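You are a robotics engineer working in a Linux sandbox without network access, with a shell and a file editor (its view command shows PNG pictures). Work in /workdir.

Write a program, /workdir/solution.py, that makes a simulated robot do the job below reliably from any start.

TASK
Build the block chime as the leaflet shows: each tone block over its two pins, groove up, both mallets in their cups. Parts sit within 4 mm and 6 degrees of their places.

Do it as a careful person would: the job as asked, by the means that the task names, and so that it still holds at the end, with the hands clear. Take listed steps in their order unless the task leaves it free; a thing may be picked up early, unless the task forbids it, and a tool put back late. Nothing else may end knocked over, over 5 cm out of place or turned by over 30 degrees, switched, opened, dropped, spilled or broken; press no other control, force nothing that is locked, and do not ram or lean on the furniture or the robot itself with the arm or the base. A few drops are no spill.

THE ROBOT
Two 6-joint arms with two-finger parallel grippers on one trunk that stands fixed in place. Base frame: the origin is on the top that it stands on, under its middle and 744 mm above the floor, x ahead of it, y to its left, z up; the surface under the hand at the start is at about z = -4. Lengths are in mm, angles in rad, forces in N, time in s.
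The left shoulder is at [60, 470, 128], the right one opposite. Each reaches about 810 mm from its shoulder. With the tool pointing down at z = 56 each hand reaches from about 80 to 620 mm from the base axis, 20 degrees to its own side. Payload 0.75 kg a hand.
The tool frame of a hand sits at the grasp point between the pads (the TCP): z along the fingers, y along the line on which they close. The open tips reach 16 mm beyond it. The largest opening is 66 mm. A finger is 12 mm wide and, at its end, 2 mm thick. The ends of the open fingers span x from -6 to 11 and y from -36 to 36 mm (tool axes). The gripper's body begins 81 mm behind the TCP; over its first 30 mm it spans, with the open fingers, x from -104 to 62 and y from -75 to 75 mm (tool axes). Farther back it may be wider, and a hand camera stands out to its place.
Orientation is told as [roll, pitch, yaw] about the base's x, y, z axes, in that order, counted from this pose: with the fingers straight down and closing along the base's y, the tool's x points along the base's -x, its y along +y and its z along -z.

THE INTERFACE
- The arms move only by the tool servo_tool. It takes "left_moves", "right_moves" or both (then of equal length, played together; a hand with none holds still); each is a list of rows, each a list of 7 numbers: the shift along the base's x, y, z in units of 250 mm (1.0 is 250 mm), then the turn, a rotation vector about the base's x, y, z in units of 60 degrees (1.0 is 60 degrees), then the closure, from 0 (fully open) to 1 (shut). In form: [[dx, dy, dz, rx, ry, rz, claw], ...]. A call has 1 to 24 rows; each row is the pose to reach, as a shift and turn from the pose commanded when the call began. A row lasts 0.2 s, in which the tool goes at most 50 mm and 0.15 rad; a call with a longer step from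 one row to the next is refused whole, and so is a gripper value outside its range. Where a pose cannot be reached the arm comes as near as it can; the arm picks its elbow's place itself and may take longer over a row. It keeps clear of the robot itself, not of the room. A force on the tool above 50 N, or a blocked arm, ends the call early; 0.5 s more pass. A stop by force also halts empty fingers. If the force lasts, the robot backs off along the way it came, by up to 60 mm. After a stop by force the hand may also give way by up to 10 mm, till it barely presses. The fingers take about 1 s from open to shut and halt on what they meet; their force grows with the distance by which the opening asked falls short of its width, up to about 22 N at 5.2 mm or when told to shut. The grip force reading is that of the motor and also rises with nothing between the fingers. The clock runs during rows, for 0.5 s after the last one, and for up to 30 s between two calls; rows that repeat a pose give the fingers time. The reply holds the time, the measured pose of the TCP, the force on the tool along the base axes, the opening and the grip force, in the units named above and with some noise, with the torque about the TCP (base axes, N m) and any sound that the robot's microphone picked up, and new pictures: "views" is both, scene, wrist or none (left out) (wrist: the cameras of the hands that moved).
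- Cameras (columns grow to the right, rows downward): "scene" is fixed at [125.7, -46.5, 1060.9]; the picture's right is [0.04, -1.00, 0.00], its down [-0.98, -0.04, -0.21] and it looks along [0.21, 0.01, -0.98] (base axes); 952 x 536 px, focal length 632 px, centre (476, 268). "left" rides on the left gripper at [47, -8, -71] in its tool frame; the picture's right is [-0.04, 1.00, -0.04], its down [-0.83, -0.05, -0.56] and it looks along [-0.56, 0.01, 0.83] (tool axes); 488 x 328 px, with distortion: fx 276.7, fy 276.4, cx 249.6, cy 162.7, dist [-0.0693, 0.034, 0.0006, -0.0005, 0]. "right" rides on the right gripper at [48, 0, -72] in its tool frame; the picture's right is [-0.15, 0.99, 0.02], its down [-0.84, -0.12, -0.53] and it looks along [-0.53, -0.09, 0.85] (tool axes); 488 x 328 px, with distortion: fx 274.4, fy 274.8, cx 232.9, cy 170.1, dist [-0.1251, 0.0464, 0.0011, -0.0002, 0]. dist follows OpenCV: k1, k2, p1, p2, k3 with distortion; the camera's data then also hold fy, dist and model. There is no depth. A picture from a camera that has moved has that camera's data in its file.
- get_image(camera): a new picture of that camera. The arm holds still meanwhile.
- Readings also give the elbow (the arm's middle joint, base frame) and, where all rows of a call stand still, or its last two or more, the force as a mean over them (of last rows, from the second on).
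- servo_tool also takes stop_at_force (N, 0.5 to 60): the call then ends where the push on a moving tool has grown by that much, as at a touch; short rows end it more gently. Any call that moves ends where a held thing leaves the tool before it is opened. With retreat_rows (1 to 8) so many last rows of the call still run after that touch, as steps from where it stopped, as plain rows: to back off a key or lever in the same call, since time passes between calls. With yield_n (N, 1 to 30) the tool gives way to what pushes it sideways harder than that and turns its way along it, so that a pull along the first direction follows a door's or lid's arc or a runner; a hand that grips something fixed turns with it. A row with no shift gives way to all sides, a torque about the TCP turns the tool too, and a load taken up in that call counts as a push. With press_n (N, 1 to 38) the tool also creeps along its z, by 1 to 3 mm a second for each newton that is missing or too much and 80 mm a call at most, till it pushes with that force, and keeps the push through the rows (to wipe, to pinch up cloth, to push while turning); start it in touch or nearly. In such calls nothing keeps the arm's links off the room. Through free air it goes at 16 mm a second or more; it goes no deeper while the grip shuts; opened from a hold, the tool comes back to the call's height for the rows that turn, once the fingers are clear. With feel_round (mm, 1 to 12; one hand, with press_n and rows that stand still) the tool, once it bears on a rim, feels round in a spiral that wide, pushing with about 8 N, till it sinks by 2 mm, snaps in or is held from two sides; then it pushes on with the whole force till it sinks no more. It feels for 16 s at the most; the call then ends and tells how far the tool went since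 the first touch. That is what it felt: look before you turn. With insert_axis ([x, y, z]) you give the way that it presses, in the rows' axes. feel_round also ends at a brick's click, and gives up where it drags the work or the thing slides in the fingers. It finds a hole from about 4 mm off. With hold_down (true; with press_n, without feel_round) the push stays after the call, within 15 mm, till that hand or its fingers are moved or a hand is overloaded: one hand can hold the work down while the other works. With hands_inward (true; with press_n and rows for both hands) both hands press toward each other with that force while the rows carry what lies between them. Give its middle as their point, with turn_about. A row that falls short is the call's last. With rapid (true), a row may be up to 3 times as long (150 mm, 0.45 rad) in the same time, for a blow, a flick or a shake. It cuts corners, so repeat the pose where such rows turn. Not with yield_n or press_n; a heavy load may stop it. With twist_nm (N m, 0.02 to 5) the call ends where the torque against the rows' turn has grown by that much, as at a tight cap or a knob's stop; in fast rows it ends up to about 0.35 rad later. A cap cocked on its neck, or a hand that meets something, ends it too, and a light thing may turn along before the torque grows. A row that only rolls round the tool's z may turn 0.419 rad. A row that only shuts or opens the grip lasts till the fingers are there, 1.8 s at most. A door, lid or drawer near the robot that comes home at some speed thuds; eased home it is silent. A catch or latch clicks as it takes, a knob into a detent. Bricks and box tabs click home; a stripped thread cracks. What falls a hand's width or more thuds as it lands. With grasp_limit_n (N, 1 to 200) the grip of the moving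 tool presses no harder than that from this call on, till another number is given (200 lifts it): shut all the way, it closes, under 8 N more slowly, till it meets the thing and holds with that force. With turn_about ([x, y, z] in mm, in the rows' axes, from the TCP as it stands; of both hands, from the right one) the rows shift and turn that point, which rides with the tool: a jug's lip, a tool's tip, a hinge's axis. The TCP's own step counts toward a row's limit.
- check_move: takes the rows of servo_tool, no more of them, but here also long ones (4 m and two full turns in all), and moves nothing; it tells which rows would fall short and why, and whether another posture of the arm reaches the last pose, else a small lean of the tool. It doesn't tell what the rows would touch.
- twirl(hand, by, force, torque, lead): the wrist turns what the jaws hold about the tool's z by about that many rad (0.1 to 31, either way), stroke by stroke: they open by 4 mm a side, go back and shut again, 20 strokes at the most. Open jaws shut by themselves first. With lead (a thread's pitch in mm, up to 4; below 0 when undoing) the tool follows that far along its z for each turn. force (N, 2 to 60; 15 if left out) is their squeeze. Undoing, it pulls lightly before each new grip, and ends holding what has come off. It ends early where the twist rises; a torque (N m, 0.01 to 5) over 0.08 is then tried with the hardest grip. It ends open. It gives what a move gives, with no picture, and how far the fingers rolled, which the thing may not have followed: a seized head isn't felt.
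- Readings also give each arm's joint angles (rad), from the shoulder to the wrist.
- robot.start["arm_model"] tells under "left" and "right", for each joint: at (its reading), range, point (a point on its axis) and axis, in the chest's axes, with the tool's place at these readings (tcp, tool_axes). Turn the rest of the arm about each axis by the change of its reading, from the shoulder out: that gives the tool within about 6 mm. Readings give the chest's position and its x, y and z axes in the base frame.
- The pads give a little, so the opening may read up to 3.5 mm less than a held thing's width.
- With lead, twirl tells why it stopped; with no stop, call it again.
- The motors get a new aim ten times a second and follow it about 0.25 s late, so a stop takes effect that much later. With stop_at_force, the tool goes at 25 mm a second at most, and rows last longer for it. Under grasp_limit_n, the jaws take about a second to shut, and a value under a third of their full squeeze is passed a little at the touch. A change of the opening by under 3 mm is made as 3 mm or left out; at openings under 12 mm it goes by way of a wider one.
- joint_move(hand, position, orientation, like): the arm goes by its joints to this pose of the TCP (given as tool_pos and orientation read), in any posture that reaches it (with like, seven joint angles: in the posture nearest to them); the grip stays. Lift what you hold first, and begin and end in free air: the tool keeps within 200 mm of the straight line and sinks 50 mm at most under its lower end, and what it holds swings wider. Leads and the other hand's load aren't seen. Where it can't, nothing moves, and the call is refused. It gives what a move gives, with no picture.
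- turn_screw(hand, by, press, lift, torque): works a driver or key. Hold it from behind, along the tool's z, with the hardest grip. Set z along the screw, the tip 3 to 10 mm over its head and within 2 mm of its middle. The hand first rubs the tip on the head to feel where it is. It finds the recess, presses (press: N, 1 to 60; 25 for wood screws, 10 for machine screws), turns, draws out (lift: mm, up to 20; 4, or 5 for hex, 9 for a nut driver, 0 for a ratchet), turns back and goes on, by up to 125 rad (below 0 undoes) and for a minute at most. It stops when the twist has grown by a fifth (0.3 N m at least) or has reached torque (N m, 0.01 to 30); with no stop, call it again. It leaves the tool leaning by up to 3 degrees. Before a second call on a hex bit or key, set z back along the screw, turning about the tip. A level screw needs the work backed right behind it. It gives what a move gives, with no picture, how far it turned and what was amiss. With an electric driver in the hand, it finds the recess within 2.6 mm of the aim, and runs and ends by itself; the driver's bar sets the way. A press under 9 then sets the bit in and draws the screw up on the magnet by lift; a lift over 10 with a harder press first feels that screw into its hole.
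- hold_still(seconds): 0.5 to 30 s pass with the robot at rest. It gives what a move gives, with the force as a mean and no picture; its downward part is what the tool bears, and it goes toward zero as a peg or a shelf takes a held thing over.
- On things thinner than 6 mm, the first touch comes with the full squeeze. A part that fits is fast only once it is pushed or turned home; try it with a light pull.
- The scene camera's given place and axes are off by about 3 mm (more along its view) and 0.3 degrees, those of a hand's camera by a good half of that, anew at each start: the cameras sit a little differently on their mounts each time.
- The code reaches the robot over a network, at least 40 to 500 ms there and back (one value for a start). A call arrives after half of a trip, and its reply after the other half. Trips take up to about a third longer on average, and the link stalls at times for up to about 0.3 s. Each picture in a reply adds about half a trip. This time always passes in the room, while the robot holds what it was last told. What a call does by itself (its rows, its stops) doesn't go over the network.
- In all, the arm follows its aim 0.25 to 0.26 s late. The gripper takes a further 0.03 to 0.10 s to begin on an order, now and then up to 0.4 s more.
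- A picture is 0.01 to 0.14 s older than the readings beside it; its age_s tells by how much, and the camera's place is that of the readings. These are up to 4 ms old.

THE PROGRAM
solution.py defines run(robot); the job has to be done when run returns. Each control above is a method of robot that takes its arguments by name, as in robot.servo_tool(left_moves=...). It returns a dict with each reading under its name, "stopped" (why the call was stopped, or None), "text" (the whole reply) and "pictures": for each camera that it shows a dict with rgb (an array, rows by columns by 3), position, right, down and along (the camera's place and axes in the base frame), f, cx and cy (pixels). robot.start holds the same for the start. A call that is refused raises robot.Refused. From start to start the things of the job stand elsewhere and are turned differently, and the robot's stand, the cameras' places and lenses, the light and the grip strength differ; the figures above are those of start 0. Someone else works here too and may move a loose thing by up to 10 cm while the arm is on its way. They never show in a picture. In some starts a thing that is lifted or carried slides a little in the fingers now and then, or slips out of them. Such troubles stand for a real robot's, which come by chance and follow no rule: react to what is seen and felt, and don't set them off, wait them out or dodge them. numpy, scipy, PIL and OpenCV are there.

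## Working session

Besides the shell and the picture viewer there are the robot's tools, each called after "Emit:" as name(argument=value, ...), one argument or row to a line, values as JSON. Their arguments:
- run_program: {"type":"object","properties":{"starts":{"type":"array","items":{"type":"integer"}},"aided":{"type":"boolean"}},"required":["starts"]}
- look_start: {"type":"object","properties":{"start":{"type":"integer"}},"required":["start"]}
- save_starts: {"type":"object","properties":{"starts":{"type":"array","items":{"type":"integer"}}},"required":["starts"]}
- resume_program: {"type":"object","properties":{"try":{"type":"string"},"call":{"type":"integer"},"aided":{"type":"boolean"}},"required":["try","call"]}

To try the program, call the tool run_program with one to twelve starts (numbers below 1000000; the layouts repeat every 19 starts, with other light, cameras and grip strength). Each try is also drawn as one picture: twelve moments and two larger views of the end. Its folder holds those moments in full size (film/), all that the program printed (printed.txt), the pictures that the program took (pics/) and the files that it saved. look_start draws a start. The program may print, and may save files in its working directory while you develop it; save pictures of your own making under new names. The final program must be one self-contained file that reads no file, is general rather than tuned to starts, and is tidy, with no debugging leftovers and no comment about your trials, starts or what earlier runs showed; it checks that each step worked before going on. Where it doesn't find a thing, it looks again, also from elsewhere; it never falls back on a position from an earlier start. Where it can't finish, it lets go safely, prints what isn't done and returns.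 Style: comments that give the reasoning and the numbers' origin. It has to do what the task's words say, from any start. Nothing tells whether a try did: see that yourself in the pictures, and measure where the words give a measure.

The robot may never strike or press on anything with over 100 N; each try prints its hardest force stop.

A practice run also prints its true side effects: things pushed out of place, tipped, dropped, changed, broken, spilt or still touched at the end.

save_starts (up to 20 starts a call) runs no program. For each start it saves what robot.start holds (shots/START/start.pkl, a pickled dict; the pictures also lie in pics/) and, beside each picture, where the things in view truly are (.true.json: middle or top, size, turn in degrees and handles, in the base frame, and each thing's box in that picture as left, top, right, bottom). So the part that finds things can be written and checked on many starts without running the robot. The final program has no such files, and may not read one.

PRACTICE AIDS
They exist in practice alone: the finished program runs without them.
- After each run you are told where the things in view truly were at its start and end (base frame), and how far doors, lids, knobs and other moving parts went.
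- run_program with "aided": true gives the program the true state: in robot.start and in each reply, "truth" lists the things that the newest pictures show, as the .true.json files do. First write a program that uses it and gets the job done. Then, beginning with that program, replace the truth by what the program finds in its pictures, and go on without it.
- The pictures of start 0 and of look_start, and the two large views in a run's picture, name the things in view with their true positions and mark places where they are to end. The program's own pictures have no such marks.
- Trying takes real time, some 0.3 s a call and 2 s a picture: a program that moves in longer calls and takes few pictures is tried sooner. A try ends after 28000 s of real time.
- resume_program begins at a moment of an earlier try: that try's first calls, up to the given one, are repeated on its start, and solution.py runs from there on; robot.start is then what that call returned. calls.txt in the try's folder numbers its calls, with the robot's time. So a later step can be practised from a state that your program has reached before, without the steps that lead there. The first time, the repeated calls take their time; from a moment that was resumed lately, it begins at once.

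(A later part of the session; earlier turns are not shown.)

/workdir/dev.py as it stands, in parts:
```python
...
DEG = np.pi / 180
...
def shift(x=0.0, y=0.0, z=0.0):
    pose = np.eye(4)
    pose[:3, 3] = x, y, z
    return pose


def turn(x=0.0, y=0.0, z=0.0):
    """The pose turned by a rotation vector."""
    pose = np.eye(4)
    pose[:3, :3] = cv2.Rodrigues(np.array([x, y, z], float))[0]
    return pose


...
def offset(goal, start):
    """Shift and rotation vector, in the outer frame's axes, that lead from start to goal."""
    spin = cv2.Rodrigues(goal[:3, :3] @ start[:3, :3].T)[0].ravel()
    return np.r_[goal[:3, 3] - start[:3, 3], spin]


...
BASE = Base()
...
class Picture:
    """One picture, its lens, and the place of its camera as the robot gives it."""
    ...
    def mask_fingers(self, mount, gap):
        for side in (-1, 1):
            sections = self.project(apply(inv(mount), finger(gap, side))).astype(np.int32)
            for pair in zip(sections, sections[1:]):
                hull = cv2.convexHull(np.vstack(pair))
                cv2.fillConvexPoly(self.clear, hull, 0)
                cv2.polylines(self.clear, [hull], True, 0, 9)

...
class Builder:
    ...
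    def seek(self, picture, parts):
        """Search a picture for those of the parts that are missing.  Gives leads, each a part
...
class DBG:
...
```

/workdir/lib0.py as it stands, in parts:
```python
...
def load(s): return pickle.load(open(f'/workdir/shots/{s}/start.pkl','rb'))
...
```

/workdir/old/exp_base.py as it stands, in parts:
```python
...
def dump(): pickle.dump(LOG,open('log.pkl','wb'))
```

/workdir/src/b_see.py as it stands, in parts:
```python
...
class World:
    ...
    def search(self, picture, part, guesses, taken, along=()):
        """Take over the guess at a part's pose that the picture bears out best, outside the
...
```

```bash
cd /workdir && export OMP_NUM_THREADS=1; W=150 ./lg 030:218 0 45 travel | head -50; N=8 ./rep 030; cat src/a_parts.py | sed -n 95,300p
```

```text
[7] leaflet 0.33 [648. 52.] 460
[7] leaflet 0.32 [488. 636.] 428
[8] cand base 0.42 (382.9,427.1,-0.0 y-70.9 t0.0) s 0.982 24/169![0.13, 0.15]
[8] cand base 0.42 (394.9,402.4,-0.0 y-78.5 t0.0) s 0.981 14/163![0.08, 0.06]
[8] cand base 0.40 (61.3,-414.5,0.0 y89.0 t0.0) s 1.005 12/127![0.07]
[8] cand base 0.39 (795.1,-376.8,-0.0 y-92.6 t0.0) s 0.986 9/152![0.08, 0.22]
[8] cand base 0.39 (794.3,-319.4,0.0 y-95.1 t0.0) s 1.014 6/201![0.08, 0.09]
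[11] look right
[11] cand base 0.44 (430.2,-167.8,-0.0 y62.9 t0.0) s 0.964 13/176![0.15, 0.07]
[11] cand base 0.43 (417.7,-201.8,-0.0 y55.5 t0.0) s 0.974 5/137![0.07, 0.1]
[11] cand base 0.43 (408.0,-218.6,0.0 y-134.2 t0.0) s 1.006 8/147![0.13, 0.07]
[11] cand base 0.42 (411.9,-110.4,-0.0 y98.7 t0.0) s 0.952 58/78
[11] cand base 0.41 (422.5,-183.9,0.0 y60.1 t0.0) s 1.008 7/135![0.12, 0.04]
[12] cand base 0.46 (348.9,346.6,-0.0 y173.4 t0.0) s 0.977 10/153![0.49, 0.04]
[12] cand base 0.44 (167.5,329.9,-0.0 y15.5 t0.0) s 0.98 2/158![0.07, 0.1]
[12] cand base 0.44 (141.0,317.2,-0.0 y14.9 t0.0) s 0.997 1/124![0.1]
[12] cand base 0.44 (193.1,337.4,-0.0 y15.4 t0.0) s 0.989 1/158![0.07, 0.06]
[12] cand base 0.43 (374.4,346.0,-0.0 y174.7 t0.0) s 0.973 2/152![0.13, 0.04]
[15] look right
[15] cand base 0.34 (465.7,-236.0,0.0 y-77.8 t0.0) s 1.021 6/104![0.19]
[15] cand base 0.34 (455.4,-197.2,0.0 y-80.2 t0.0) s 1.002 3/90![0.08]
[15] cand base 0.33 (433.5,-182.1,-0.0 y-67.0 t0.0) s 0.989 6/93![0.11]
[15] cand base 0.31 (460.2,-224.6,0.0 y105.0 t0.0) s 1.01 2/38![0.18]
[15] cand base 0.31 (438.7,-162.3,-0.0 y100.3 t0.0) s 0.998 3/46![0.13]
[16] cand base 0.57 (374.9,-40.1,0.0 y99.3 t0.0) s 1.021 81/173![0.04, 0.39]
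[16] cand base 0.55 (377.1,-73.3,-0.0 y95.2 t0.0) s 0.992 19/122![0.04, 0.49]
[16] cand base 0.49 (392.7,-139.6,0.0 y99.8 t0.0) s 1.051 44/190![0.17, 0.15]
[16] cand base 0.47 (370.1,13.1,-0.0 y99.2 t0.0) s 0.967 75/169![0.04, 0.21]
[16] cand base 0.47 (399.6,-130.9,0.0 y-69.0 t0.0) s 1.012 40/201![0.08, 0.06]
[19] look right
[20] cand base 0.49 (323.7,345.3,-0.0 y9.1 t0.0) s 0.967 19/159![0.07, 0.4]
[20] cand base 0.44 (348.4,337.2,0.0 y10.8 t0.0) s 1.021 12/159![0.09, 0.1]
[20] cand base 0.42 (38.7,-433.0,-0.0 y109.7 t0.0) s 0.988 6/133![0.24, 0.16]
[20] cand base 0.41 (297.5,340.7,-0.0 y9.6 t0.0) s 0.962 19/152![0.12, 0.21]
[20] cand base 0.39 (298.2,265.7,0.0 y-89.2 t0.0) s 1.013 21/181![0.18, 0.13]
[23] look right
[24] cand base 0.44 (316.4,167.1,-0.0 y174.1 t0.0) s 0.995 18/157![0.18, 0.09]
[24] cand base 0.43 (47.2,-410.3,-0.0 y104.9 t0.0) s 0.963 8/146![0.11, 0.1]
[24] cand base 0.42 (205.9,181.0,0.0 y179.3 t0.0) s 1.01 3/157![0.08, 0.04]
[24] cand base 0.42 (255.0,174.0,0.0 y-178.1 t0.0) s 1.02 7/173![0.08, 0.03]
[24] cand base 0.41 (289.7,172.2,-0.0 y173.5 t0.0) s 0.987 13/151![0.08, 0.04]
[27] look right
[28] cand base 0.57 (375.2,-41.9,0.0 y99.3 t0.0) s 1.022 81/173![0.04, 0.52]
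[28] cand base 0.55 (376.7,-75.2,-0.0 y95.1 t0.0) s 0.988 23/124![0.04, 0.43]
[28] cand base 0.47 (393.8,-123.2,0.0 y99.5 t0.0) s 1.045 40/184![0.07, 0.14]
[28] cand base 0.46 (-98.2,-213.1,0.0 y-85.0 t0.0) s 1.0 0/163![0.08, 0.02]
[28] cand base 0.46 (-95.4,-186.3,0.0 y-82.0 t0.0) s 1.008 2/141![0.08, 0.02]
[32] look right
[32] cand base 0.41 (194.7,-304.9,0.0 y-40.0 t0.0) s 1.0 0/6!
[32] cand base 0.38 (215.5,-319.0,0.0 y-40.0 t0.0) s 1.0 0/8!
== 030_start209 10 placed; The chime is built.
[369] SETBACK the right arm stopped in row 9 (right hand): the held thing left the tool; the commanded pose is
== 030_start211 10 placed; The chime is built.
[128] MISSED first rail False
[361] pushed 251 312 [ -0.7 -15.82 0.01 0. -0. 0.11]
== 030_start212 10 placed; The chime is built.
== 030_start213 10 placed; The chime is built.
== 030_start214 11 placed; The chime is built.
== 030_start215 10 placed; The chime is built.
== 030_start216 10 placed; The chime is built.
== 030_start217 10 placed; The chime is built.
[495] MISSED second mallet False
[539] MISSED first mallet False
[547] MISSED first mallet False
[555] MISSED first mallet False
[565] MISSED first mallet False
== 030_start218 0 placed; Not done: base, first rail, second rail, red block, orange block, yellow block, green block, blue block, purple block, first mallet, second mallet.  L
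[77] SETBACK the base was not found
[154] SETBACK the base was not found
[231] SETBACK the base was not found
[308] SETBACK the base was not found
[385] SETBACK the base was not found
CUPS = [(131.0, -30.0), (131.0, 30.0)]
CUP_RADIUS, CUP_TOP = 11.0, 43.6
PINS = [((i - 2.5) * 40.31, 0.0) for i in range(6)]
RAIL_TOP, FELT_TOP, PIN_TOP = 19.0, 21.1, 42.8
BALL_RADIUS, STICK_RADIUS, STICK_LENGTH = 11.0, 3.95, 125.7     # length from the ball's middle

# Rough colours.  Only their ratios across an edge are used, so light and cast matter little.
(TABLE, WOOD, WOOD_SIDE, WALNUT, WALNUT_SIDE, FELT, PIN, HOLE, DOWEL, BRASS, BRASS_SIDE,
 BORE, GROOVE, BALL, STICK) = range(15)
PALETTE = np.array([
    (100, 135, 145), (215, 180, 120), (130, 110, 70), (120, 78, 48), (40, 26, 18),
    (45, 90, 55), (140, 100, 20), (60, 45, 28), (165, 140, 85), (160, 125, 30), (85, 50, 8),
    (20, 12, 6), (85, 65, 45), (160, 30, 40), (140, 115, 70)], float)


class Shape:
    """Sample points on a thing's edges, and the convex solids it is made of, as seen from
    one eye point.  All in the thing's own frame; `up` is the room's vertical there."""

    def __init__(self, eye, up, held=False):
        self.eye, self.up, self.held = eye, up, held
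        self.edges = []         # rows of point and tangent
        self.solids = []        # bounding planes, and the material of each

    def line(self, a, b, count, trim=0.0):
        a, b = np.array(a, float), np.array(b, float)
        tangent = (b - a) / norm(b - a)
        points = np.linspace(a + trim * tangent, b - trim * tangent, count + 2)[1:-1]
        self.edges.append(np.c_[points, np.tile(tangent, (count, 1))])

    def arc(self, frame, radius, count, middle=0.0, span=2 * np.pi):
        angle = middle + ((np.arange(count) + 0.5) / count - 0.5) * span
        cos, sin, zero = np.cos(angle), np.sin(angle), np.zeros(count)
        self.edges.append(np.c_[apply(frame, radius * np.c_[cos, sin, zero]),
                                np.c_[-sin, cos, zero] @ frame[:3, :3].T])

    def flanks(self, centre, radius, low, high, count):
        """The two lines along which an upright cylinder's side turns out of sight."""
        towards = self.eye[:2] - centre
        spread = np.arccos(radius / max(radius, norm(towards)))
        for angle in bearing(towards) + np.array([-spread, spread]):
            x, y = centre + radius * np.array([np.cos(angle), np.sin(angle)])
            self.line((x, y, low), (x, y, high), count)

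    def prism(self, corners, low, high, lit, shaded, frame=np.eye(4)):
        corners = np.array(corners, float)
        sides = (np.roll(corners, -1, 0) - corners)[:, ::-1] * (1, -1)
        sides /= norm(sides, axis=1, keepdims=True)
        normals = np.vstack([(0, 0, 1), (0, 0, -1), np.c_[sides, np.zeros(len(sides))]])
        normals = normals @ frame[:3, :3].T
        reach = np.r_[high, -low, (sides * corners).sum(1)] + normals @ frame[:3, 3]
        self.solids.append((normals, reach, np.where(normals @ self.up > 0.7, lit, shaded)))

    def cylinder(self, centre, radius, low, high, lit, shaded, frame=np.eye(4)):
        angle = np.arange(12) * np.pi / 6
        corners = centre + 1.015 * radius * np.c_[np.cos(angle), np.sin(angle)]
        self.prism(corners, low, high, lit, shaded, frame)

    def hole(self, centre, radius, height, material=HOLE):
        """A hole, taken as a dark patch on the face at that height."""
        self.cylinder(centre, radius, height - 0.02, height + 0.02, material, material)
        self.arc(shift(*centre, height), radius, 12)

    def bar(self, half, count):
        """A wooden bar.  Only its upper face gives edges, as shadow blurs those at the foot.
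        Aslant, or rolled over in a hand, its faces are lit anyhow, and its outline is used."""
        face, across = (2, 1) if abs(self.up[2]) > abs(self.up[1]) else (1, 2)
        rolled, aslant = self.up[2] < 0.85, abs(self.up[across]) > 0.45
        sides = (-1, 1) if aslant or rolled and self.held else (np.sign(self.up[face]),)
        self.prism(rectangle(*half[:2]), 0, 2 * half[2], WOOD, WOOD if sides[1:] else WOOD_SIDE)
        for side in sides:
            corners = np.tile((0, 0, half[2]), (4, 1))
            corners[:, [0, across]] += rectangle(half[0], half[across])
            corners[:, face] += side * half[face]
            for i in range(4):      # without the marks on its top, the ends must count for more
                self.line(corners[i - 1], corners[i], count if i % 2 else 10 if rolled else 5)

    def cast(self, rays):
        """For rays from the eye: the multiple of each at which it hits, and what it hits."""
        nearest, seen = np.full(len(rays), np.inf), np.full(len(rays), TABLE)
        for normals, reach, materials in self.solids:
            slope = normals @ rays.T + 1e-12
            cross = (reach - normals @ self.eye)[:, None] / slope
            entries = np.where(slope < 0, cross, -np.inf)
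            enter, leave = entries.max(0), np.where(slope > 0, cross, np.inf).min(0)
            hit = (enter > 0) & (enter < leave) & (enter < nearest)
            nearest[hit], seen[hit] = enter[hit], materials[entries[:, hit].argmax(0)]
        return nearest, seen


def rectangle(a, b):
    return np.array([(-a, -b), (a, -b), (a, b), (-a, b)], float)


class Base:
    """Origin under the middle of the board, x towards the cups."""
    name = kind = "base"
    half = np.array([149.65, 91.55, BOARD_TOP / 2])
    ends_from = 110     # edges beyond this x, to either side, are those that mark its ends
    rolls = (0,)        # degrees about its x axis at which it can lie
    # The room that a thing takes up is a list of boxes: middle and half sizes.
    boxes = ([((x, 0, 7.5), (25, 77.5 - x / 10, 7.5)) for x in range(-125, 126, 50)]
             + [((*c, 22), (4, 4, 7)) for pair in DOWELS for c in pair]
             + [((*c, 29), (CUP_RADIUS, CUP_RADIUS, 15)) for c in CUPS])

    def draw(self, shape):
        shape.prism(BOARD, 0, BOARD_TOP, WALNUT, WALNUT_SIDE)
        for i, z in itertools.product(range(4), (0, BOARD_TOP)):    # the corners are rounded
            shape.line((*BOARD[i - 1], z), (*BOARD[i], z), 32 if i % 2 else 18, trim=12)
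        for c in DOWELS[0] + DOWELS[1]:
            shape.cylinder(c, 3.85, BOARD_TOP, DOWEL_TOP - 4, DOWEL, DOWEL)
            shape.cylinder(c, 2.9, BOARD_TOP, DOWEL_TOP, DOWEL, DOWEL)
            shape.flanks(c, 3.85, BOARD_TOP, DOWEL_TOP - 4, 3)
            shape.arc(shift(*c, DOWEL_TOP), 2.9, 3, bearing(c - shape.eye[:2]), 1.7)
        for c in CUPS:
            shape.cylinder(c, CUP_RADIUS, BOARD_TOP, CUP_TOP, BRASS, BRASS_SIDE)
            shape.arc(shift(*c, CUP_TOP), CUP_RADIUS, 16)
            shape.hole(c, 4.45, CUP_TOP, BORE)


class Rail:
    """Origin under its middle, x along it."""
    kind = "rail"
    half = np.array([117.8, 10.0, RAIL_TOP / 2])
    ends_from, rolls = 72, (0, 90)
    feet = np.array([(-80.6, 0, 0), (80.6, 0, 0)])      # the points that must meet their mates
    depth = DOWEL_TOP - BOARD_TOP                       # how far it sinks from there
    boxes = [((0, 0, RAIL_TOP / 2), half)] + [((*c, 31), (2.5, 2.5, 12)) for c in PINS]

    def __init__(self, name):
        self.name = name

    def draw(self, shape):
        shape.bar(self.half, 36)
        for foot, z in itertools.product(self.feet, (0, RAIL_TOP)):
            shape.hole(foot[:2], 4.8, z)
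        pin = PIN if shape.up[2] > 0.5 else BRASS   # lying, they show boldly against the table
        for c in PINS:
            away = bearing(c - shape.eye[:2])
            shape.cylinder(c, 7.85, RAIL_TOP, FELT_TOP, FELT, FELT)
            shape.arc(shift(*c, RAIL_TOP), 7.85, 7, away + np.pi, np.pi)
            shape.arc(shift(*c, FELT_TOP), 7.85, 7, away, np.pi)
            shape.cylinder(c, 2.42, RAIL_TOP, PIN_TOP - 1.5, pin, pin)
            if norm(shape.eye) < 400:       # from further off a pin is under 3 px wide
                shape.flanks(c, 2.42, FELT_TOP, PIN_TOP - 2, 4)


class Block:
    """Origin under its middle, x along it.  Each is 10 mm shorter than the one before."""
    ends_from, rolls = 20, (0, 90, 180)
    depth = PIN_TOP - FELT_TOP

    def __init__(self, index, name, colour):
        self.index, self.colour = index, colour
        self.name = self.kind = name + " block"
        self.half = np.array([82.4 - 5 * index, 13.0, 8.9])
        self.feet = np.array([(-1, 0, 0), (1, 0, 0)]) * (67.5 - 5 * index)
        self.boxes = [((0, 0, self.half[2]), self.half)]

    def draw(self, shape):
        top = 2 * self.half[2]
        shape.bar(self.half, 24)
        for foot, z in itertools.product(self.feet, (0, top)):
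            shape.hole(foot[:2], 3.65, z)
        groove = rectangle(57.85 - 5 * self.index, 6.3)
        shape.prism(groove, top - 0.02, top + 0.02, GROOVE, GROOVE)
        for i in range(4):
            shape.line((*groove[i - 1], top), (*groove[i], top), 16 if i % 2 else 3)


class Mallet:
    """Origin in the middle of the ball, the stick along -z."""
    kind = "mallet"
    half = np.full(3, BALL_RADIUS)
    ends_from = np.inf
    feet = np.array([(0, 0, -STICK_LENGTH)])
    depth = CUP_TOP - BOARD_TOP
    boxes = [((0, 0, 0), half - 1), ((0, 0, -STICK_LENGTH / 2), (4, 4, STICK_LENGTH / 2))]

    def __init__(self, name):
        self.name = name

    def draw(self, shape):
        axis = np.zeros(2)
        nearer = BALL_RADIUS ** 2 / max(norm(shape.eye), 2 * BALL_RADIUS)
        outline = turn(*tilt_to(shape.eye)) @ shift(z=nearer)   # the ball: a disc facing the eye
        radius = np.sqrt(BALL_RADIUS ** 2 - nearer ** 2)
        shape.cylinder(axis, radius, -0.1, 0.1, BALL, BALL, outline)
        shape.arc(outline, radius, 28)
        lies = shape.up[2] < 0.9
        colour = WOOD if lies else STICK
        shape.cylinder(axis, STICK_RADIUS, -STICK_LENGTH, 1 - BALL_RADIUS, colour, colour)
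        if lies or shape.held:      # in a socket it leans anyhow, and only the ball is of use
            shape.flanks(axis, STICK_RADIUS, -STICK_LENGTH, -BALL_RADIUS, 20)
            shape.arc(shift(z=1 - STICK_LENGTH), STICK_RADIUS, 7, bearing(shape.eye), 2.0)


BASE = Base()
RAILS = [Rail("first rail"), Rail("second rail")]
BLOCKS = [Block(index, *entry) for index, entry in enumerate([
    ("red", (150, 40, 40)), ("orange", (180, 95, 30)), ("yellow", (170, 140, 30)),
    ("green", (60, 110, 50)), ("blue", (50, 70, 140)), ("purple", (100, 60, 130))])]
MALLETS = [Mallet("first mallet"), Mallet("second mallet")]
PARTS = [BASE] + RAILS + BLOCKS + MALLETS
```

View /workdir/runs/030_start218/pics/000_scene.png

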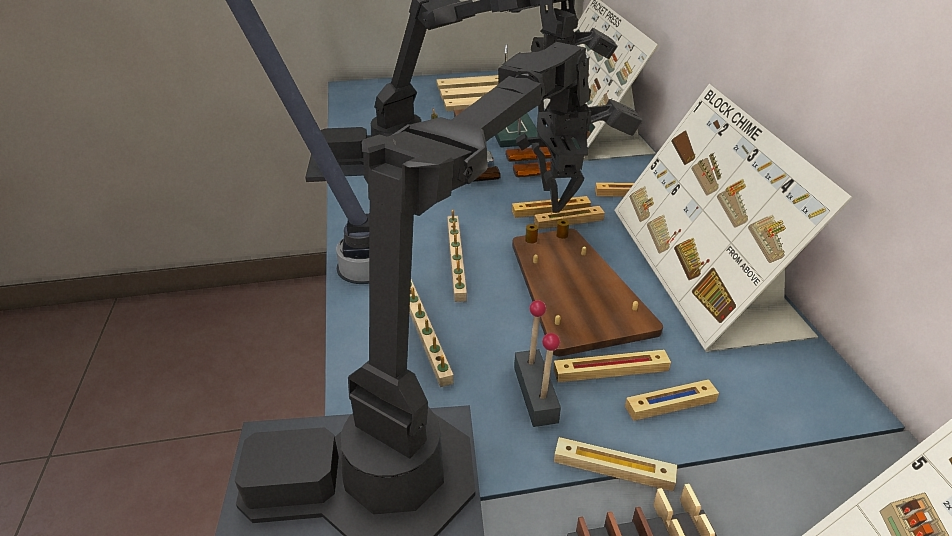

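```bash
cd /workdir && export OMP_NUM_THREADS=1; W=150 ./lg 030:218 30 77 travel | awk '/look/ || ($0 ~ /cand/ && ($NF !~ /\]$/ || $4>0.5))' | head -40; sed -n '/^def likely_poses/,/^def find_leaflets/p' src/b_see.py | head -60; sed -n '/^    def camera_slopes/,$p' src/b_see.py
```

```text
[32] look right
[32] cand base 0.41 (194.7,-304.9,0.0 y-40.0 t0.0) s 1.0 0/6!
[32] cand base 0.38 (215.5,-319.0,0.0 y-40.0 t0.0) s 1.0 0/8!
[32] cand base 0.35 (194.9,-303.5,0.0 y150.0 t0.0) s 1.0 0/9!
[32] cand base 0.34 (174.5,-288.9,0.0 y150.0 t0.0) s 1.0 0/6!
[32] cand base 0.34 (215.3,-318.2,0.0 y150.0 t0.0) s 1.0 0/12!
[37] look right
[37] cand base 0.57 (371.3,-44.1,0.0 y98.7 t0.0) s 1.02 75/123![0.1, 0.41]
[37] cand base 0.56 (362.7,-92.0,0.0 y96.8 t0.0) s 1.025 80/136![0.09, 0.93]
[37] cand base 0.55 (383.0,-127.0,-0.0 y-92.2 t0.0) s 0.983 51/158![0.14, 0.07]
[37] cand base 0.53 (375.7,-134.4,-0.0 y96.7 t0.0) s 0.998 19/146![0.39, 0.14]
[37] cand base 0.51 (382.3,-154.2,0.0 y-92.0 t0.0) s 1.003 51/137![0.08, 0.16]
[38] cand base 0.57 (378.0,-76.7,-0.0 y94.2 t0.0) s 0.987 14/111![0.04, 0.49]
[38] cand base 0.55 (375.0,-47.7,0.0 y99.3 t0.0) s 1.023 79/173![0.09, 0.39]
[38] cand base 0.51 (378.2,-122.5,-0.0 y99.3 t0.0) s 0.97 53/177![0.15, 0.07]
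[41] look right
[42] cand base 0.57 (375.3,-41.9,0.0 y99.3 t0.0) s 1.023 80/173![0.04, 0.39]
[42] cand base 0.55 (377.0,-71.8,-0.0 y95.2 t0.0) s 0.993 23/124![0.04, 0.49]
[45] look right
[46] cand base 0.57 (375.5,-41.7,0.0 y99.3 t0.0) s 1.023 80/173![0.04, 0.39]
[46] cand base 0.55 (376.5,-73.3,-0.0 y95.1 t0.0) s 0.99 24/128![0.04, 0.49]
[49] look right
[50] cand base 0.61 (375.1,-42.8,0.0 y99.3 t0.0) s 1.022 79/173![0.04, 0.39]
[50] cand base 0.59 (376.0,-72.2,-0.0 y94.4 t0.0) s 0.98 18/114![0.04, 0.49]
[50] cand base 0.53 (317.6,342.5,0.0 y5.6 t0.0) s 1.005 7/122![0.14]
[50] cand base 0.52 (376.1,-109.5,-0.0 y99.3 t0.0) s 0.952 88/175![1.0, 0.14]
[53] look right
[54] cand base 0.57 (374.8,-40.0,0.0 y99.3 t0.0) s 1.021 80/173![0.04, 0.39]
[54] cand base 0.55 (377.8,-75.3,0.0 y99.4 t0.0) s 1.049 82/178![0.04, 0.12]
[54] cand base 0.51 (400.0,-105.2,-0.0 y99.3 t0.0) s 0.962 74/176![1.0, 0.08]
[57] look right
[58] cand base 0.57 (375.1,-42.7,0.0 y99.3 t0.0) s 1.022 80/173![0.04, 0.39]
[58] cand base 0.54 (376.5,-72.7,-0.0 y95.1 t0.0) s 0.989 21/126![0.04, 0.37]
[64] look left
[64] cand base 0.32 (95.4,221.4,0.0 y40.0 t0.0) s 1.0 0/11!
[64] cand base 0.32 (77.8,203.5,0.0 y40.0 t0.0) s 1.0 0/8!
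[68] look left
[76] look right
[77] cand base 0.57 (374.2,-41.6,0.0 y99.3 t0.0) s 1.02 80/173![0.04, 0.39]
[77] cand base 0.55 (376.7,-71.5,-0.0 y95.2 t0.0) s 0.99 24/124![0.04, 0.66]
def likely_poses(picture, camera, part, scale, fallen, last):
    """Guesses at a part's pose, each with its uncertainty.  It waits flat on the table, or a
    mallet upright in its holder, whose floor is 5 mm thick.  Once fallen, most likely from
    its `last` pose, it may be on another face, lean on something or lie on top of the chime."""
    flat, loose = spread((4, 4, 0.3), (0.1, 0.1, 3)), spread((5, 5, 12), (7, 7, 3))

    def places(lie):
        return likely_places(picture, camera, part, lie, scale)

    if part in MALLETS:
        for pose in places(shift(z=(STICK_LENGTH + 5) * scale)):
            yield pose, spread((4, 4, 1.5), (2, 2, 1))
        for height in (0, 20, 50) * fallen:
            for ball in places(shift(z=BALL_RADIUS * scale + height)):
                if picture.red_at(apply(inv(camera), ball[:3, 3])):
                    yield (likely_stick(picture, camera, ball[:3, 3], scale),
                           loose if height else spread((4, 4, 0.5), 3))
    else:
        below = [shift(*last[:2, 3]) @ turn(z=bearing(last[:, 0]) + way) for way in (0, np.pi)]
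        lies = list(itertools.product((0, 10, 42), part.rolls))
        lies += [(height, roll - 45) for height in (10, 38) for roll in part.rolls[1:]]
        for height, roll in lies if fallen else lies[:1]:
            lie = shift(z=height) @ resting(part, roll, scale)
            for pose in places(lie) + [spot @ lie for spot in below * fallen]:
                yield pose, loose if height else flat


    def camera_slopes(self, picture):
        """How the camera's pose changes with each of the filter's coordinates."""
        keys = ["scene"] if picture.camera == "scene" else self.arms[picture.camera].keys
        here, slopes = self.camera(picture), np.zeros((6, len(self.cov)))
        for key in keys + ["stand", "shake"]:
            for row in self.rows[key]:
                value = self.stepped(1e-3 * (np.arange(len(self.cov)) == row), [key])
                slopes[:, row] = offset(self.camera(picture, value), here) / 1e-3
        return slopes

    def expected_edges(self, picture, value, parts):
        """The edge points of these parts that the picture should show: the index of the part,
        the point in its frame, whether its edge runs across the part, whether that edge is
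        a bold one, its pixel, the edge's normal there and the step in colour across it."""
        scale, from_world = value["scale"][0], inv(self.camera(picture, value))
        drawn, found = [], []
        for part in self.known:
            pose = from_world @ value[part]
            shape = Shape(inv(pose)[:3, 3] / scale, value[part][2, :3],
                          any(arm.part is part for arm in self.arms.values()))
            part.draw(shape)
            edges = np.vstack(shape.edges)
            points = apply(pose, edges[:, :3] * scale)
            pixels = picture.project(points)
            shown = picture.shows(pixels)
            if shown.any():
                drawn.append((shape, pose, pixels.min(0) - 40, pixels.max(0) + 40))
            if part in parts:
                ahead = picture.project(points + 0.1 * edges[:, 3:] @ pose[:3, :3].T) - pixels
                found.append(np.c_[np.full(len(edges), parts.index(part)), edges[:, :4], points,
                                   pixels, ahead[:, 1], -ahead[:, 0]][shown])
        found = np.vstack(found)
        owner, local, along, points, pixels, normals = np.hsplit(found, [1, 4, 5, 8, 10])
        normals = normals / (norm(normals, axis=1, keepdims=True) + 1e-12)

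        # One ray at the edge tells whether it is hidden, two on each side what colours meet.
        aside = np.c_[normals / picture.focal, np.zeros(len(points))] * points[:, 2:]
        rays = points + np.array([0, -2, -0.7, 0.7, 2])[:, None, None] * aside
        nearest, seen = np.full(rays.shape[:2], np.inf), np.full(rays.shape[:2], TABLE)
        for shape, pose, low, high in drawn:
            near = ((pixels > low) & (pixels < high)).all(1)
            depth, material = shape.cast(rays[:, near].reshape(-1, 3) @ pose[:3, :3] / scale)
            closer = depth.reshape(5, -1) < nearest[:, near]
            seen[:, near] = np.where(closer, material.reshape(5, -1), seen[:, near])
            nearest[:, near] = np.minimum(depth.reshape(5, -1), nearest[:, near])
        keep = (((1 - nearest[0]) * norm(points, axis=1) < 1)
                & (seen[1] == seen[2]) & (seen[2] != seen[3]) & (seen[3] == seen[4]))
        contrast = np.log((PALETTE[seen[3]] + 10) / (PALETTE[seen[2]] + 10))
        bold = ~np.isin(seen[2:4], (DOWEL, PIN)).any(0)
        return [column[keep] for column in (owner[:, 0].astype(int), local, abs(along[:, 0]) < 0.7,
                                            bold, pixels, normals, contrast)]

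    def edge_slopes(self, picture, value, camera_slopes, parts, owner, local, normals):
        """The edge points' pixels, and how far along its normal each moves with each of the
        filter's coordinates."""
        camera, scale = self.camera(picture, value), value["scale"][0]
        poses = np.array([value[part] for part in parts])[owner]
        arms = np.einsum("nij,nj->ni", poses[:, :3, :3], local * scale)
        sight = arms + poses[:, :3, 3] - camera[:3, 3]
        points = sight @ camera[:3, :3]
        across = normals * picture.focal / points[:, 2:]
        gradient = np.c_[across, -(across * points[:, :2]).sum(1) / points[:, 2]] @ camera[:3, :3].T
        slopes = -np.c_[gradient, np.cross(sight, gradient)] @ camera_slopes
        columns = np.array([self.rows[part] for part in parts])[owner]
        np.put_along_axis(slopes, columns, np.c_[gradient, np.cross(arms, gradient)], 1)
        slopes[:, self.rows["scale"][0]] = (gradient * arms).sum(1) / scale
        return picture.project(points), slopes

    def match(self, picture, parts, step=None):
        """Fit the estimate to the edges of these parts, without taking the result over.

        Edges are first sought as far off as the uncertainty allows, then ever closer.
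        Gives the step to the new values, their covariance and a Sighting for each part."""
        step = np.zeros(len(self.cov)) if step is None else step
        prior, camera_slopes = inv(self.cov), self.camera_slopes(picture)
        value = self.stepped(step, self.rows)
        for narrowing in 0.6 ** np.arange(7):
            owner, local, across, bold, pixels, normals, contrast = self.expected_edges(
                picture, value, parts)
            if not len(owner):
                return 0 * step, self.cov, {part: Sighting(owner, owner) for part in parts}
            geometry = camera_slopes, parts, owner, local, normals
            slopes = self.edge_slopes(picture, value, *geometry)[1]
            doubt = np.sqrt((slopes @ self.cov * slopes).sum(1))
            radius = np.maximum(2.5, narrowing * np.minimum(2.5 * doubt + 2, 30))
            shifts = picture.find_edges(pixels, normals, contrast, radius)
            found = ~np.isnan(shifts)
            edges = pixels + np.nan_to_num(shifts)[:, None] * normals
            for tightening in (2, 3, 4, 5):
                pixels, slopes = self.edge_slopes(picture, value, *geometry)
                miss = ((edges - pixels) * normals).sum(1)
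                width = radius / tightening
                # An edge is found to 0.1 px, but neighbours share their errors: count 0.7 px.
                weighted = slopes.T * (found / (1 + (miss / width) ** 2) ** 2 / (2 * width ** 2))
                information = prior + weighted @ slopes
                step = np.linalg.solve(information, weighted @ (miss + slopes @ step))
                value = self.stepped(step, self.rows)
            if radius.max() <= 2.5 and narrowing < 1:
                break
        agrees, cov = found & (abs(miss) < 0.8), inv(information)
        DBG.edges = pixels, edges, found, agrees, owner, local, miss, normals  #DBG
        inner = np.array([part.ends_from for part in parts])[owner]
        end = across * np.sign(local[:, 0]) * (abs(local[:, 0]) > inner)
        return step, (cov + cov.T) / 2, {
            part: Sighting(agrees[bold & (owner == i)], end[bold & (owner == i)])
            for i, part in enumerate(parts)}

    def observe(self, picture, chime):
        """Learn from the parts that a hand's picture shows where they are expected; gives a
        Sighting for each.  `chime` lists the base and the parts that sit on it."""
        def hits(fit):
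            return sum(sighting.hits for sighting in fit[2].values())

        parts = list(self.known)
        if not parts:
            return {}
        result = self.match(picture, parts)
        # A wrist not yet measured may point further off than edges are sought.
        rows = self.rows[picture.camera, "joints"][3:5]
        if self.cov[rows, rows].max() > (1.5 * DEG) ** 2:
            for guess in itertools.product((-4 * DEG, 4 * DEG), repeat=2):
                step = np.zeros(len(self.cov))
                step[rows] = guess
                result = max(result, self.match(picture, parts, step), key=hits)
        if any(result[2][part].count >= 15 and result[2][part].worst < 0.6 for part in chime):
            firm = self.cov.copy()
            self.loosen_together(chime, 4, 1.5)     # it may have been pushed a little
            pushed = self.match(picture, parts)
            if hits(pushed) > 1.05 * hits(result) + 28:     # more than one shadowed edge gives
                DBG.log('   pushed', hits(result), hits(pushed), pushed[0][self.rows[BASE]] / spread(1, 1))  #DBG
                result = pushed
            else:
                self.cov = firm
        step, cov, sightings = result
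        fitting = [part for part in parts if sightings[part].fits]
        if any(sighting.confirmed for sighting in sightings.values()):
            if any(sighting.count and not sighting.fits for sighting in sightings.values()):
                step, cov, again = self.match(picture, fitting, step)
                sightings.update(again)
            self.value, self.cov = self.stepped(step, self.rows), cov
        for mallet in set(MALLETS) & set(parts):
            if sightings[mallet].count:
                self.loosen(mallet, spread(1, 0))       # it stands loosely in its socket
        return sightings

    def mistaken(self, picture, part, value):
        """Whether a like part on the same line of sight would account for the same edges."""
        place = middle_of(part, value)
        sight = place - self.camera(picture, value)[:3, 3]
        return any(norm(np.cross(middle_of(other, value) - place, sight)) < 10 * norm(sight)
                   and (part in MALLETS or abs(value[other][:3, 0] @ value[part][:3, 0]) > 0.98)
                   for other in self.known if other is not part and type(other) is type(part))

    def search(self, picture, part, guesses, taken, along=()):
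        """Take over the guess at a part's pose that the picture bears out best, outside the
        boxes `taken`.  Each guess is a pose and its uncertainty; the parts `along` would have
        moved with it.  Gives whether it was found, and the places worth a better look."""
        before, best, leads = (self.value, self.cov, self.known), None, []
        # The shares of edges that must be found, and that end the search.  Round things are
        # faint on their shaded side.
        needed, enough = (0.5, 0.5) if part in MALLETS else (0.68, 0.9)
        for pose, sigma in guesses:
            self.value, self.cov, self.known = (state.copy() for state in before)
            if along:
                motion = pose @ inv(self.value[part])
                self.value.update({other: motion @ self.value[other] for other in (part, *along)})
                self.loosen_together([part, *along], sigma[0], sigma[5] / DEG)
            else:
                self.suppose(picture, part, pose, sigma)
            step, cov, sightings = self.match(picture, [part, *along])
            value, sighting = self.stepped(step, self.rows), sightings[part]
            DBG.cand(part, pose, value, sighting)  #DBG
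            place = middle_of(part, value)
            buried = min(place[2], clearance(place[None], taken)) < 5
            share = min(sighting.worst, sightings.get(BASE, sighting).worst)
            if (share < needed or not sighting.confirmed or buried
                    or self.mistaken(picture, part, value)):
                continue
            # A ball must be red, as round things abound.  Anything else must show both its
            # ends, though for the tapering base one end and two whole edges will do.
            if (picture.red_at(apply(inv(self.camera(picture, value)), place)) if part in MALLETS
                    else len(sighting.shares) + (part is BASE and sighting.hits > 70) >= 2):
                best, needed = (value, cov, self.known), share + 0.07
                if share > enough:
                    break
            elif share > 0.8 and part not in MALLETS:
                leads.append(place[:2])
        self.value, self.cov, self.known = best or before
        return (True, [self.value[part][:2, 3]]) if best else (False, leads)


class Sighting:
    """How well a picture bears out the bold edges expected of one part.  A bar slid along
    itself, or one of another length, still fits at its long sides, so the edges that run
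    across it are also judged on their own, for each `end` (-1 or 1) of it; an end with few
    points in sight gets the benefit of the doubt."""

    def __init__(self, agrees, end):
        self.count, self.hits = len(agrees), int(agrees.sum())
        self.share, self.evidence = self.hits / max(self.count, 1), 2 * self.hits - self.count
        ends = [agrees[end == side] for side in (-1, 1)]
        self.shares = [(each.sum() + 1.5) / (len(each) + 1.5) for each in ends if len(each) >= 5]
        self.worst = min([self.share] + self.shares)
        self.fits = self.worst >= 0.45
        self.confirmed = self.fits and self.hits >= 15
        self.refuted = self.worst < 0.35 and self.count >= 20


def middle_of(part, value):
    return apply(value[part], (0, 0, 0 if part in MALLETS else part.half[2]))


def roll_of(pose):
    """By how many degrees a bar in this pose is rolled about its length."""
    return np.arctan2(pose[2, 1], pose[2, 2]) / DEG


def resting(bar, degrees, scale):
    """The pose of a bar that is rolled so far about its length and touches the table."""
    roll, half = turn(x=degrees * DEG), bar.half * scale
    return shift(z=abs(roll[2, :3]) @ half) @ roll @ shift(z=-half[2])


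def likely_poses(picture, camera, part, scale, fallen, last):
    """Guesses at a part's pose, each with its uncertainty.  It waits flat on the table, or a
    mallet upright in its holder, whose floor is 5 mm thick.  Once fallen, most likely from
    its `last` pose, it may be on another face, lean on something or lie on top of the chime."""
    flat, loose = spread((4, 4, 0.3), (0.1, 0.1, 3)), spread((5, 5, 12), (7, 7, 3))

    def places(lie):
        return likely_places(picture, camera, part, lie, scale)

    if part in MALLETS:
        for pose in places(shift(z=(STICK_LENGTH + 5) * scale)):
            yield pose, spread((4, 4, 1.5), (2, 2, 1))
        for height in (0, 20, 50) * fallen:
            for ball in places(shift(z=BALL_RADIUS * scale + height)):
                if picture.red_at(apply(inv(camera), ball[:3, 3])):
                    yield (likely_stick(picture, camera, ball[:3, 3], scale),
                           loose if height else spread((4, 4, 0.5), 3))
    else:
        below = [shift(*last[:2, 3]) @ turn(z=bearing(last[:, 0]) + way) for way in (0, np.pi)]
        lies = list(itertools.product((0, 10, 42), part.rolls))
        lies += [(height, roll - 45) for height in (10, 38) for roll in part.rolls[1:]]
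        for height, roll in lies if fallen else lies[:1]:
            lie = shift(z=height) @ resting(part, roll, scale)
            for pose in places(lie) + [spot @ lie for spot in below * fallen]:
                yield pose, loose if height else flat
```

```bash
cd /workdir && export OMP_NUM_THREADS=1; cat t_b.py; sed -n '/    def suppose/,/    def camera(/p' src/b_see.py; RAW=1 K=0.9 python replay.py 030:218 11 15 37 41 49 2>&1 | tail -2
```

```text
import sys,pickle,replay,dev
from dev import *
from viz import overlay;from mont import mont
run=sys.argv[1]
start,calls,moves,snaps=pickle.load(open(replay.folder(run)+'/rec.pkl','rb'))
class R: pass
R.start=start
ims=[]
for n in map(int,sys.argv[2:]):
    b=Builder(R);w=b.world
    k,p=list(calls[n-1][2]['pictures'].items())[0]
    pic=Picture(k,dict(p,rgb=cv2.imdecode(p['rgb'],-1)))
    if k!='scene': pic.mask_fingers(w.value[k,'mount'],66)
    for pose,sig in list(likely_poses(pic,w.camera(pic),BASE,1.0,False))[:1]:
        w.suppose(pic,BASE,pose,sig);s=w.match(pic,[BASE])[2][BASE];print(n,k,DBG.P(pose),DBG.S(s),s.shares)
    ims.append(overlay(pic,DBG.edges,1.6*(1 if pic.camera!='scene' else .512)))
mont(ims,2,'v/m1.png',1,sys.argv[2:])
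    def suppose(self, picture, part, pose, sigma, tool=None):
        """Enter a part at a pose that was worked out from this picture's camera, and so shares
        the camera's errors.  If a tool holds it, `sigma` is along that tool's axes; if not,
        its height is given, and the errors slide it along the line of sight."""
        self.set(part, pose, sigma)
        rows, mixing, shared = self.rows[part], np.eye(len(self.cov)), self.camera_slopes(picture)
        sight = pose[:3, 3] - self.camera(picture)[:3, 3]
        shared[:3] += np.cross(shared[3:].T, sight).T
        if tool is None:
            rise = -shared[2]
            rise[self.rows["scale"]] += pose[2, 3] / self.scale
            mixing[rows[:3], rows[2]] = sight / min(sight[2], -20)
            shared[:3] += np.outer(mixing[rows[:3], rows[2]], rise)
            shared[3:5] = 0
        else:
            mixing[np.ix_(rows, rows)] = np.kron(np.eye(2), tool[:3, :3])
        mixing[rows] += shared
        self.cov = mixing @ self.cov @ mixing.T
        if part not in self.known:
            self.known.append(part)

    def forget(self, part):
        if part in self.known:
            self.known.remove(part)

    def stepped(self, step, keys):
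        """The values after a step in the filter's coordinates."""
        value = dict(self.value)
        for key in keys:
            old, change = value[key], step[self.rows[key]]
            value[key] = nudge(old, change) if old.ndim == 2 else old + change
        return value

    def camera(self, picture, value=None):
```

View /workdir/v/m1.png

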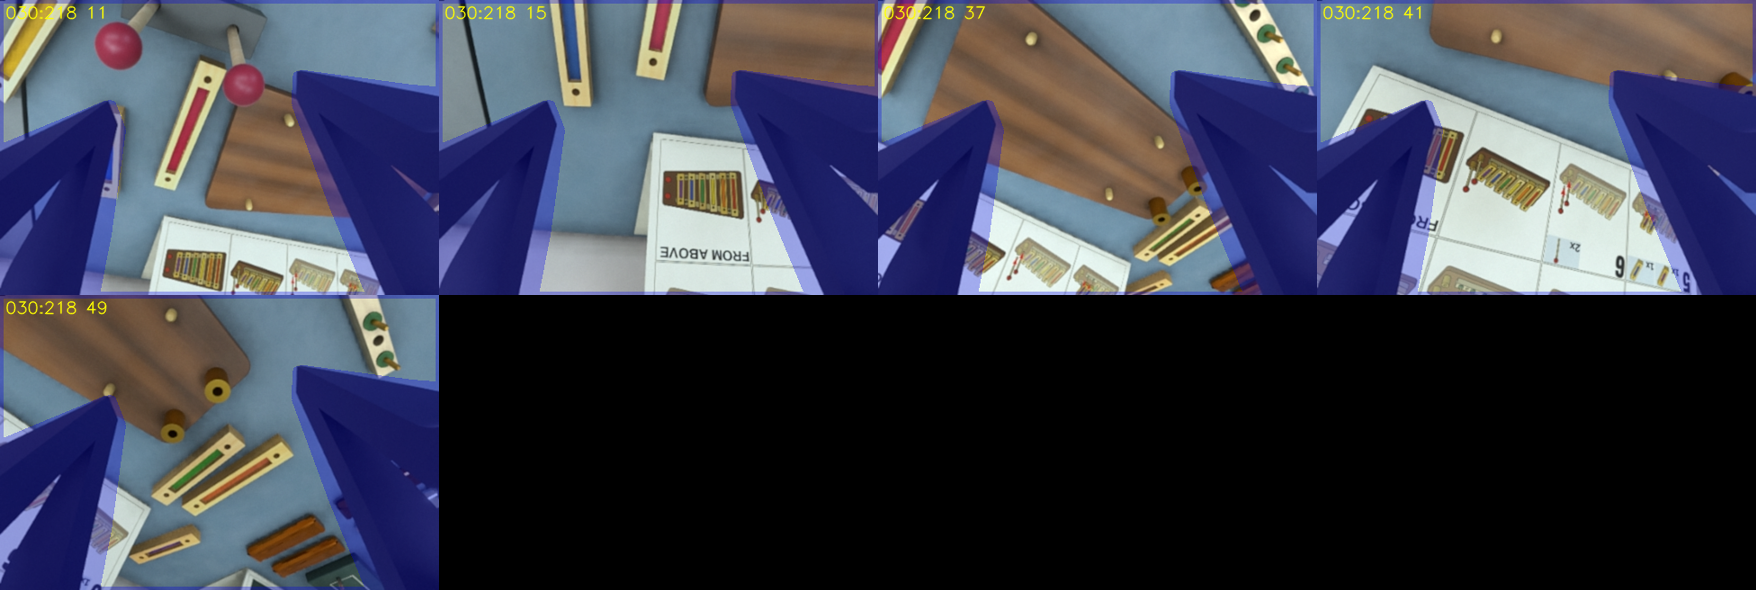

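```bash
cd /workdir && export OMP_NUM_THREADS=1; cat > mk_b.py <<'E'
import glob,pickle,re,numpy as np
out=[]
for d in sorted(glob.glob('runs/02[6789]_*')+glob.glob('runs/030_*')):
    try: start,calls,moves,snaps=pickle.load(open(d+'/rec.pkl','rb'))
    except Exception: continue
    if calls[0][0]=='old': continue
    log=open(d+'/log.txt').read().split('\n')
    firsts=[int(l[1:l.index(']')]) for l in log if re.search(r'cand (first|second|red)',l)]
    first=min(firsts) if firsts else 78
    truth=None
    if firsts:
        n=min(k for k in snaps if k>first); truth=snaps[n]['value']['base'],snaps[max(snaps)]['value']['scale'][0]
    pics=[(i+1,)+list(r['pictures'].items())[0] for i,(n,k,r) in enumerate(calls[:first-1]) if n=='get_image']
    out.append((d[5:],start,truth,pics)); print(d,len(pics),truth and round(truth[1],3))
pickle.dump(out,open('v/base_set.pkl','wb'))
E
python mk_b.py | tr '\n' ';'
```

```text
runs/028_start190 7 1.038;runs/028_start192 7 0.944;runs/028_start193 7 1.043;runs/028_start194 7 0.983;runs/028_start195 7 1.077;runs/028_start196 7 0.929;runs/028_start197 7 1.002;runs/028_start198 7 0.939;runs/028_start199 38 1.076;runs/029_start200 19 1.071;runs/029_start201 17 1.065;runs/029_start202 7 1.019;runs/029_start203 7 1.069;runs/029_start204 7 1.041;runs/029_start205 7 0.96;runs/029_start206 7 1.001;runs/029_start207 7 0.964;runs/029_start208 7 1.029;runs/030_start209 7 1.038;runs/030_start211 7 0.944;runs/030_start212 11 1.043;runs/030_start213 7 0.983;runs/030_start214 11 1.077;runs/030_start215 7 0.929;runs/030_start216 7 1.002;runs/030_start217 7 0.939;runs/030_start218 32 None;
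```

```bash
cd /workdir && export OMP_NUM_THREADS=1; cat > t_b2.py <<'E'
import sys,pickle,dev
from dev import *
data=pickle.load(open('v/base_set.pkl','rb'))[int(sys.argv[1])::2]
for name,start,truth,pics in data:
    if truth is None: truth=shift(378,-102)@turn(z=100*DEG),1.076
    class R: pass
    R.start=start; row=[]
    for n,k,p in pics:
        res=''
        for size in (1,1.06,0.94):
            b=Builder(R);w=b.world
            pic=Picture(k,dict(p,rgb=cv2.imdecode(p['rgb'],-1)))
            if k!='scene': pic.mask_fingers(w.value[k,'mount'],66)
            w.value['scale']=np.array([size*1.]); DBG.lines=[]
            leads=b.seek(pic,[BASE])
            if BASE in w.known:
                d=offset(w.value[BASE],truth[0]); res+='F' if norm(d[:2])<70 and abs(d[5])<0.25 else 'X'
            else: res+='l' if leads else '.'
        row.append(k[0]+res)
    print(name,round(truth[1],2),' '.join(row),flush=True)
E
(python t_b2.py 0 > o1.txt 2>&1 &); timeout 570 python t_b2.py 1 > o2.txt; cat o1.txt o2.txt
```

```text
028_start190 1.04 sFF. sFF. rFF. rFF. rFF. rFF. r.l.
028_start193 1.04 sFFF sFFF rFF. rFF. rFF. rFFF rFFF
028_start195 1.08 sFF. sFF. rFF. r.F. r... r... r.l.
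028_start197 1.0 sFF. sFF. rFFF rFF. rFF. rFFF rll.
028_start199 1.08 s.F. s.F. r... s.F. r.l. s.F. r... s.F. r... s.F. r... s.F. r... s.F. r.F. s... r... s.F. r... s.F. r.F. s.F. r... s... rll. r.F. s... l.F. s.F. l... s.F. r... sFF. r... r.F. r.F. rFFF rFF.
029_start201 1.06 s.F. s.F. r.F. s.F. r... s.F. r... s... r... s... r... sFF. rFF. rFF. rFF. rFFF rFFF
029_start203 1.07 s.F. s.F. rFF. rFF. rFF. rFFF rFFF
028_start192 0.94 sFFF sFFF rFFF rFFF rFFF rFFF rFFF
028_start194 0.98 sFFF sFFF rFF. rFFF rFFF rFFF rlll
028_start196 0.93 sFFF sFFF rF.F rFFF rF.F rFFF r.FF
028_start198 0.94 sFFF sFFF rF.F rF.F rFFF rFFF r..F
029_start200 1.07 s... s... r.F. s... r... s... r... s... r... s... r... s... r... s... rFF. rFF. rFF. rFFF rFFF
029_start202 1.02 sFFF sFFF rFFF rFFF rFFF rFF. r...
029_start204 1.04 sFF. sFF. rFF. rFF. rFFF rFFF rFFF
029_start206 1.0 sFFF sFFF rlll rFFF rFFF rFFF rFFF
029_start208 1.03 sFFF sFFF rFF. rFF. rFFF rFFF rFFF
030_start211 0.94 sFFF sFFF rFFF rFFF rFFF rFFF rFFF
030_start213 0.98 sFFF sFFF rF.F rF.F rFFF rFFF rlll
030_start215 0.93 sF.F sF.F rF.F rFFF rF.F rF.F rFFl
030_start217 0.94 sFFF sFFF rF.F rFFF rFFF rFFF r..F
```

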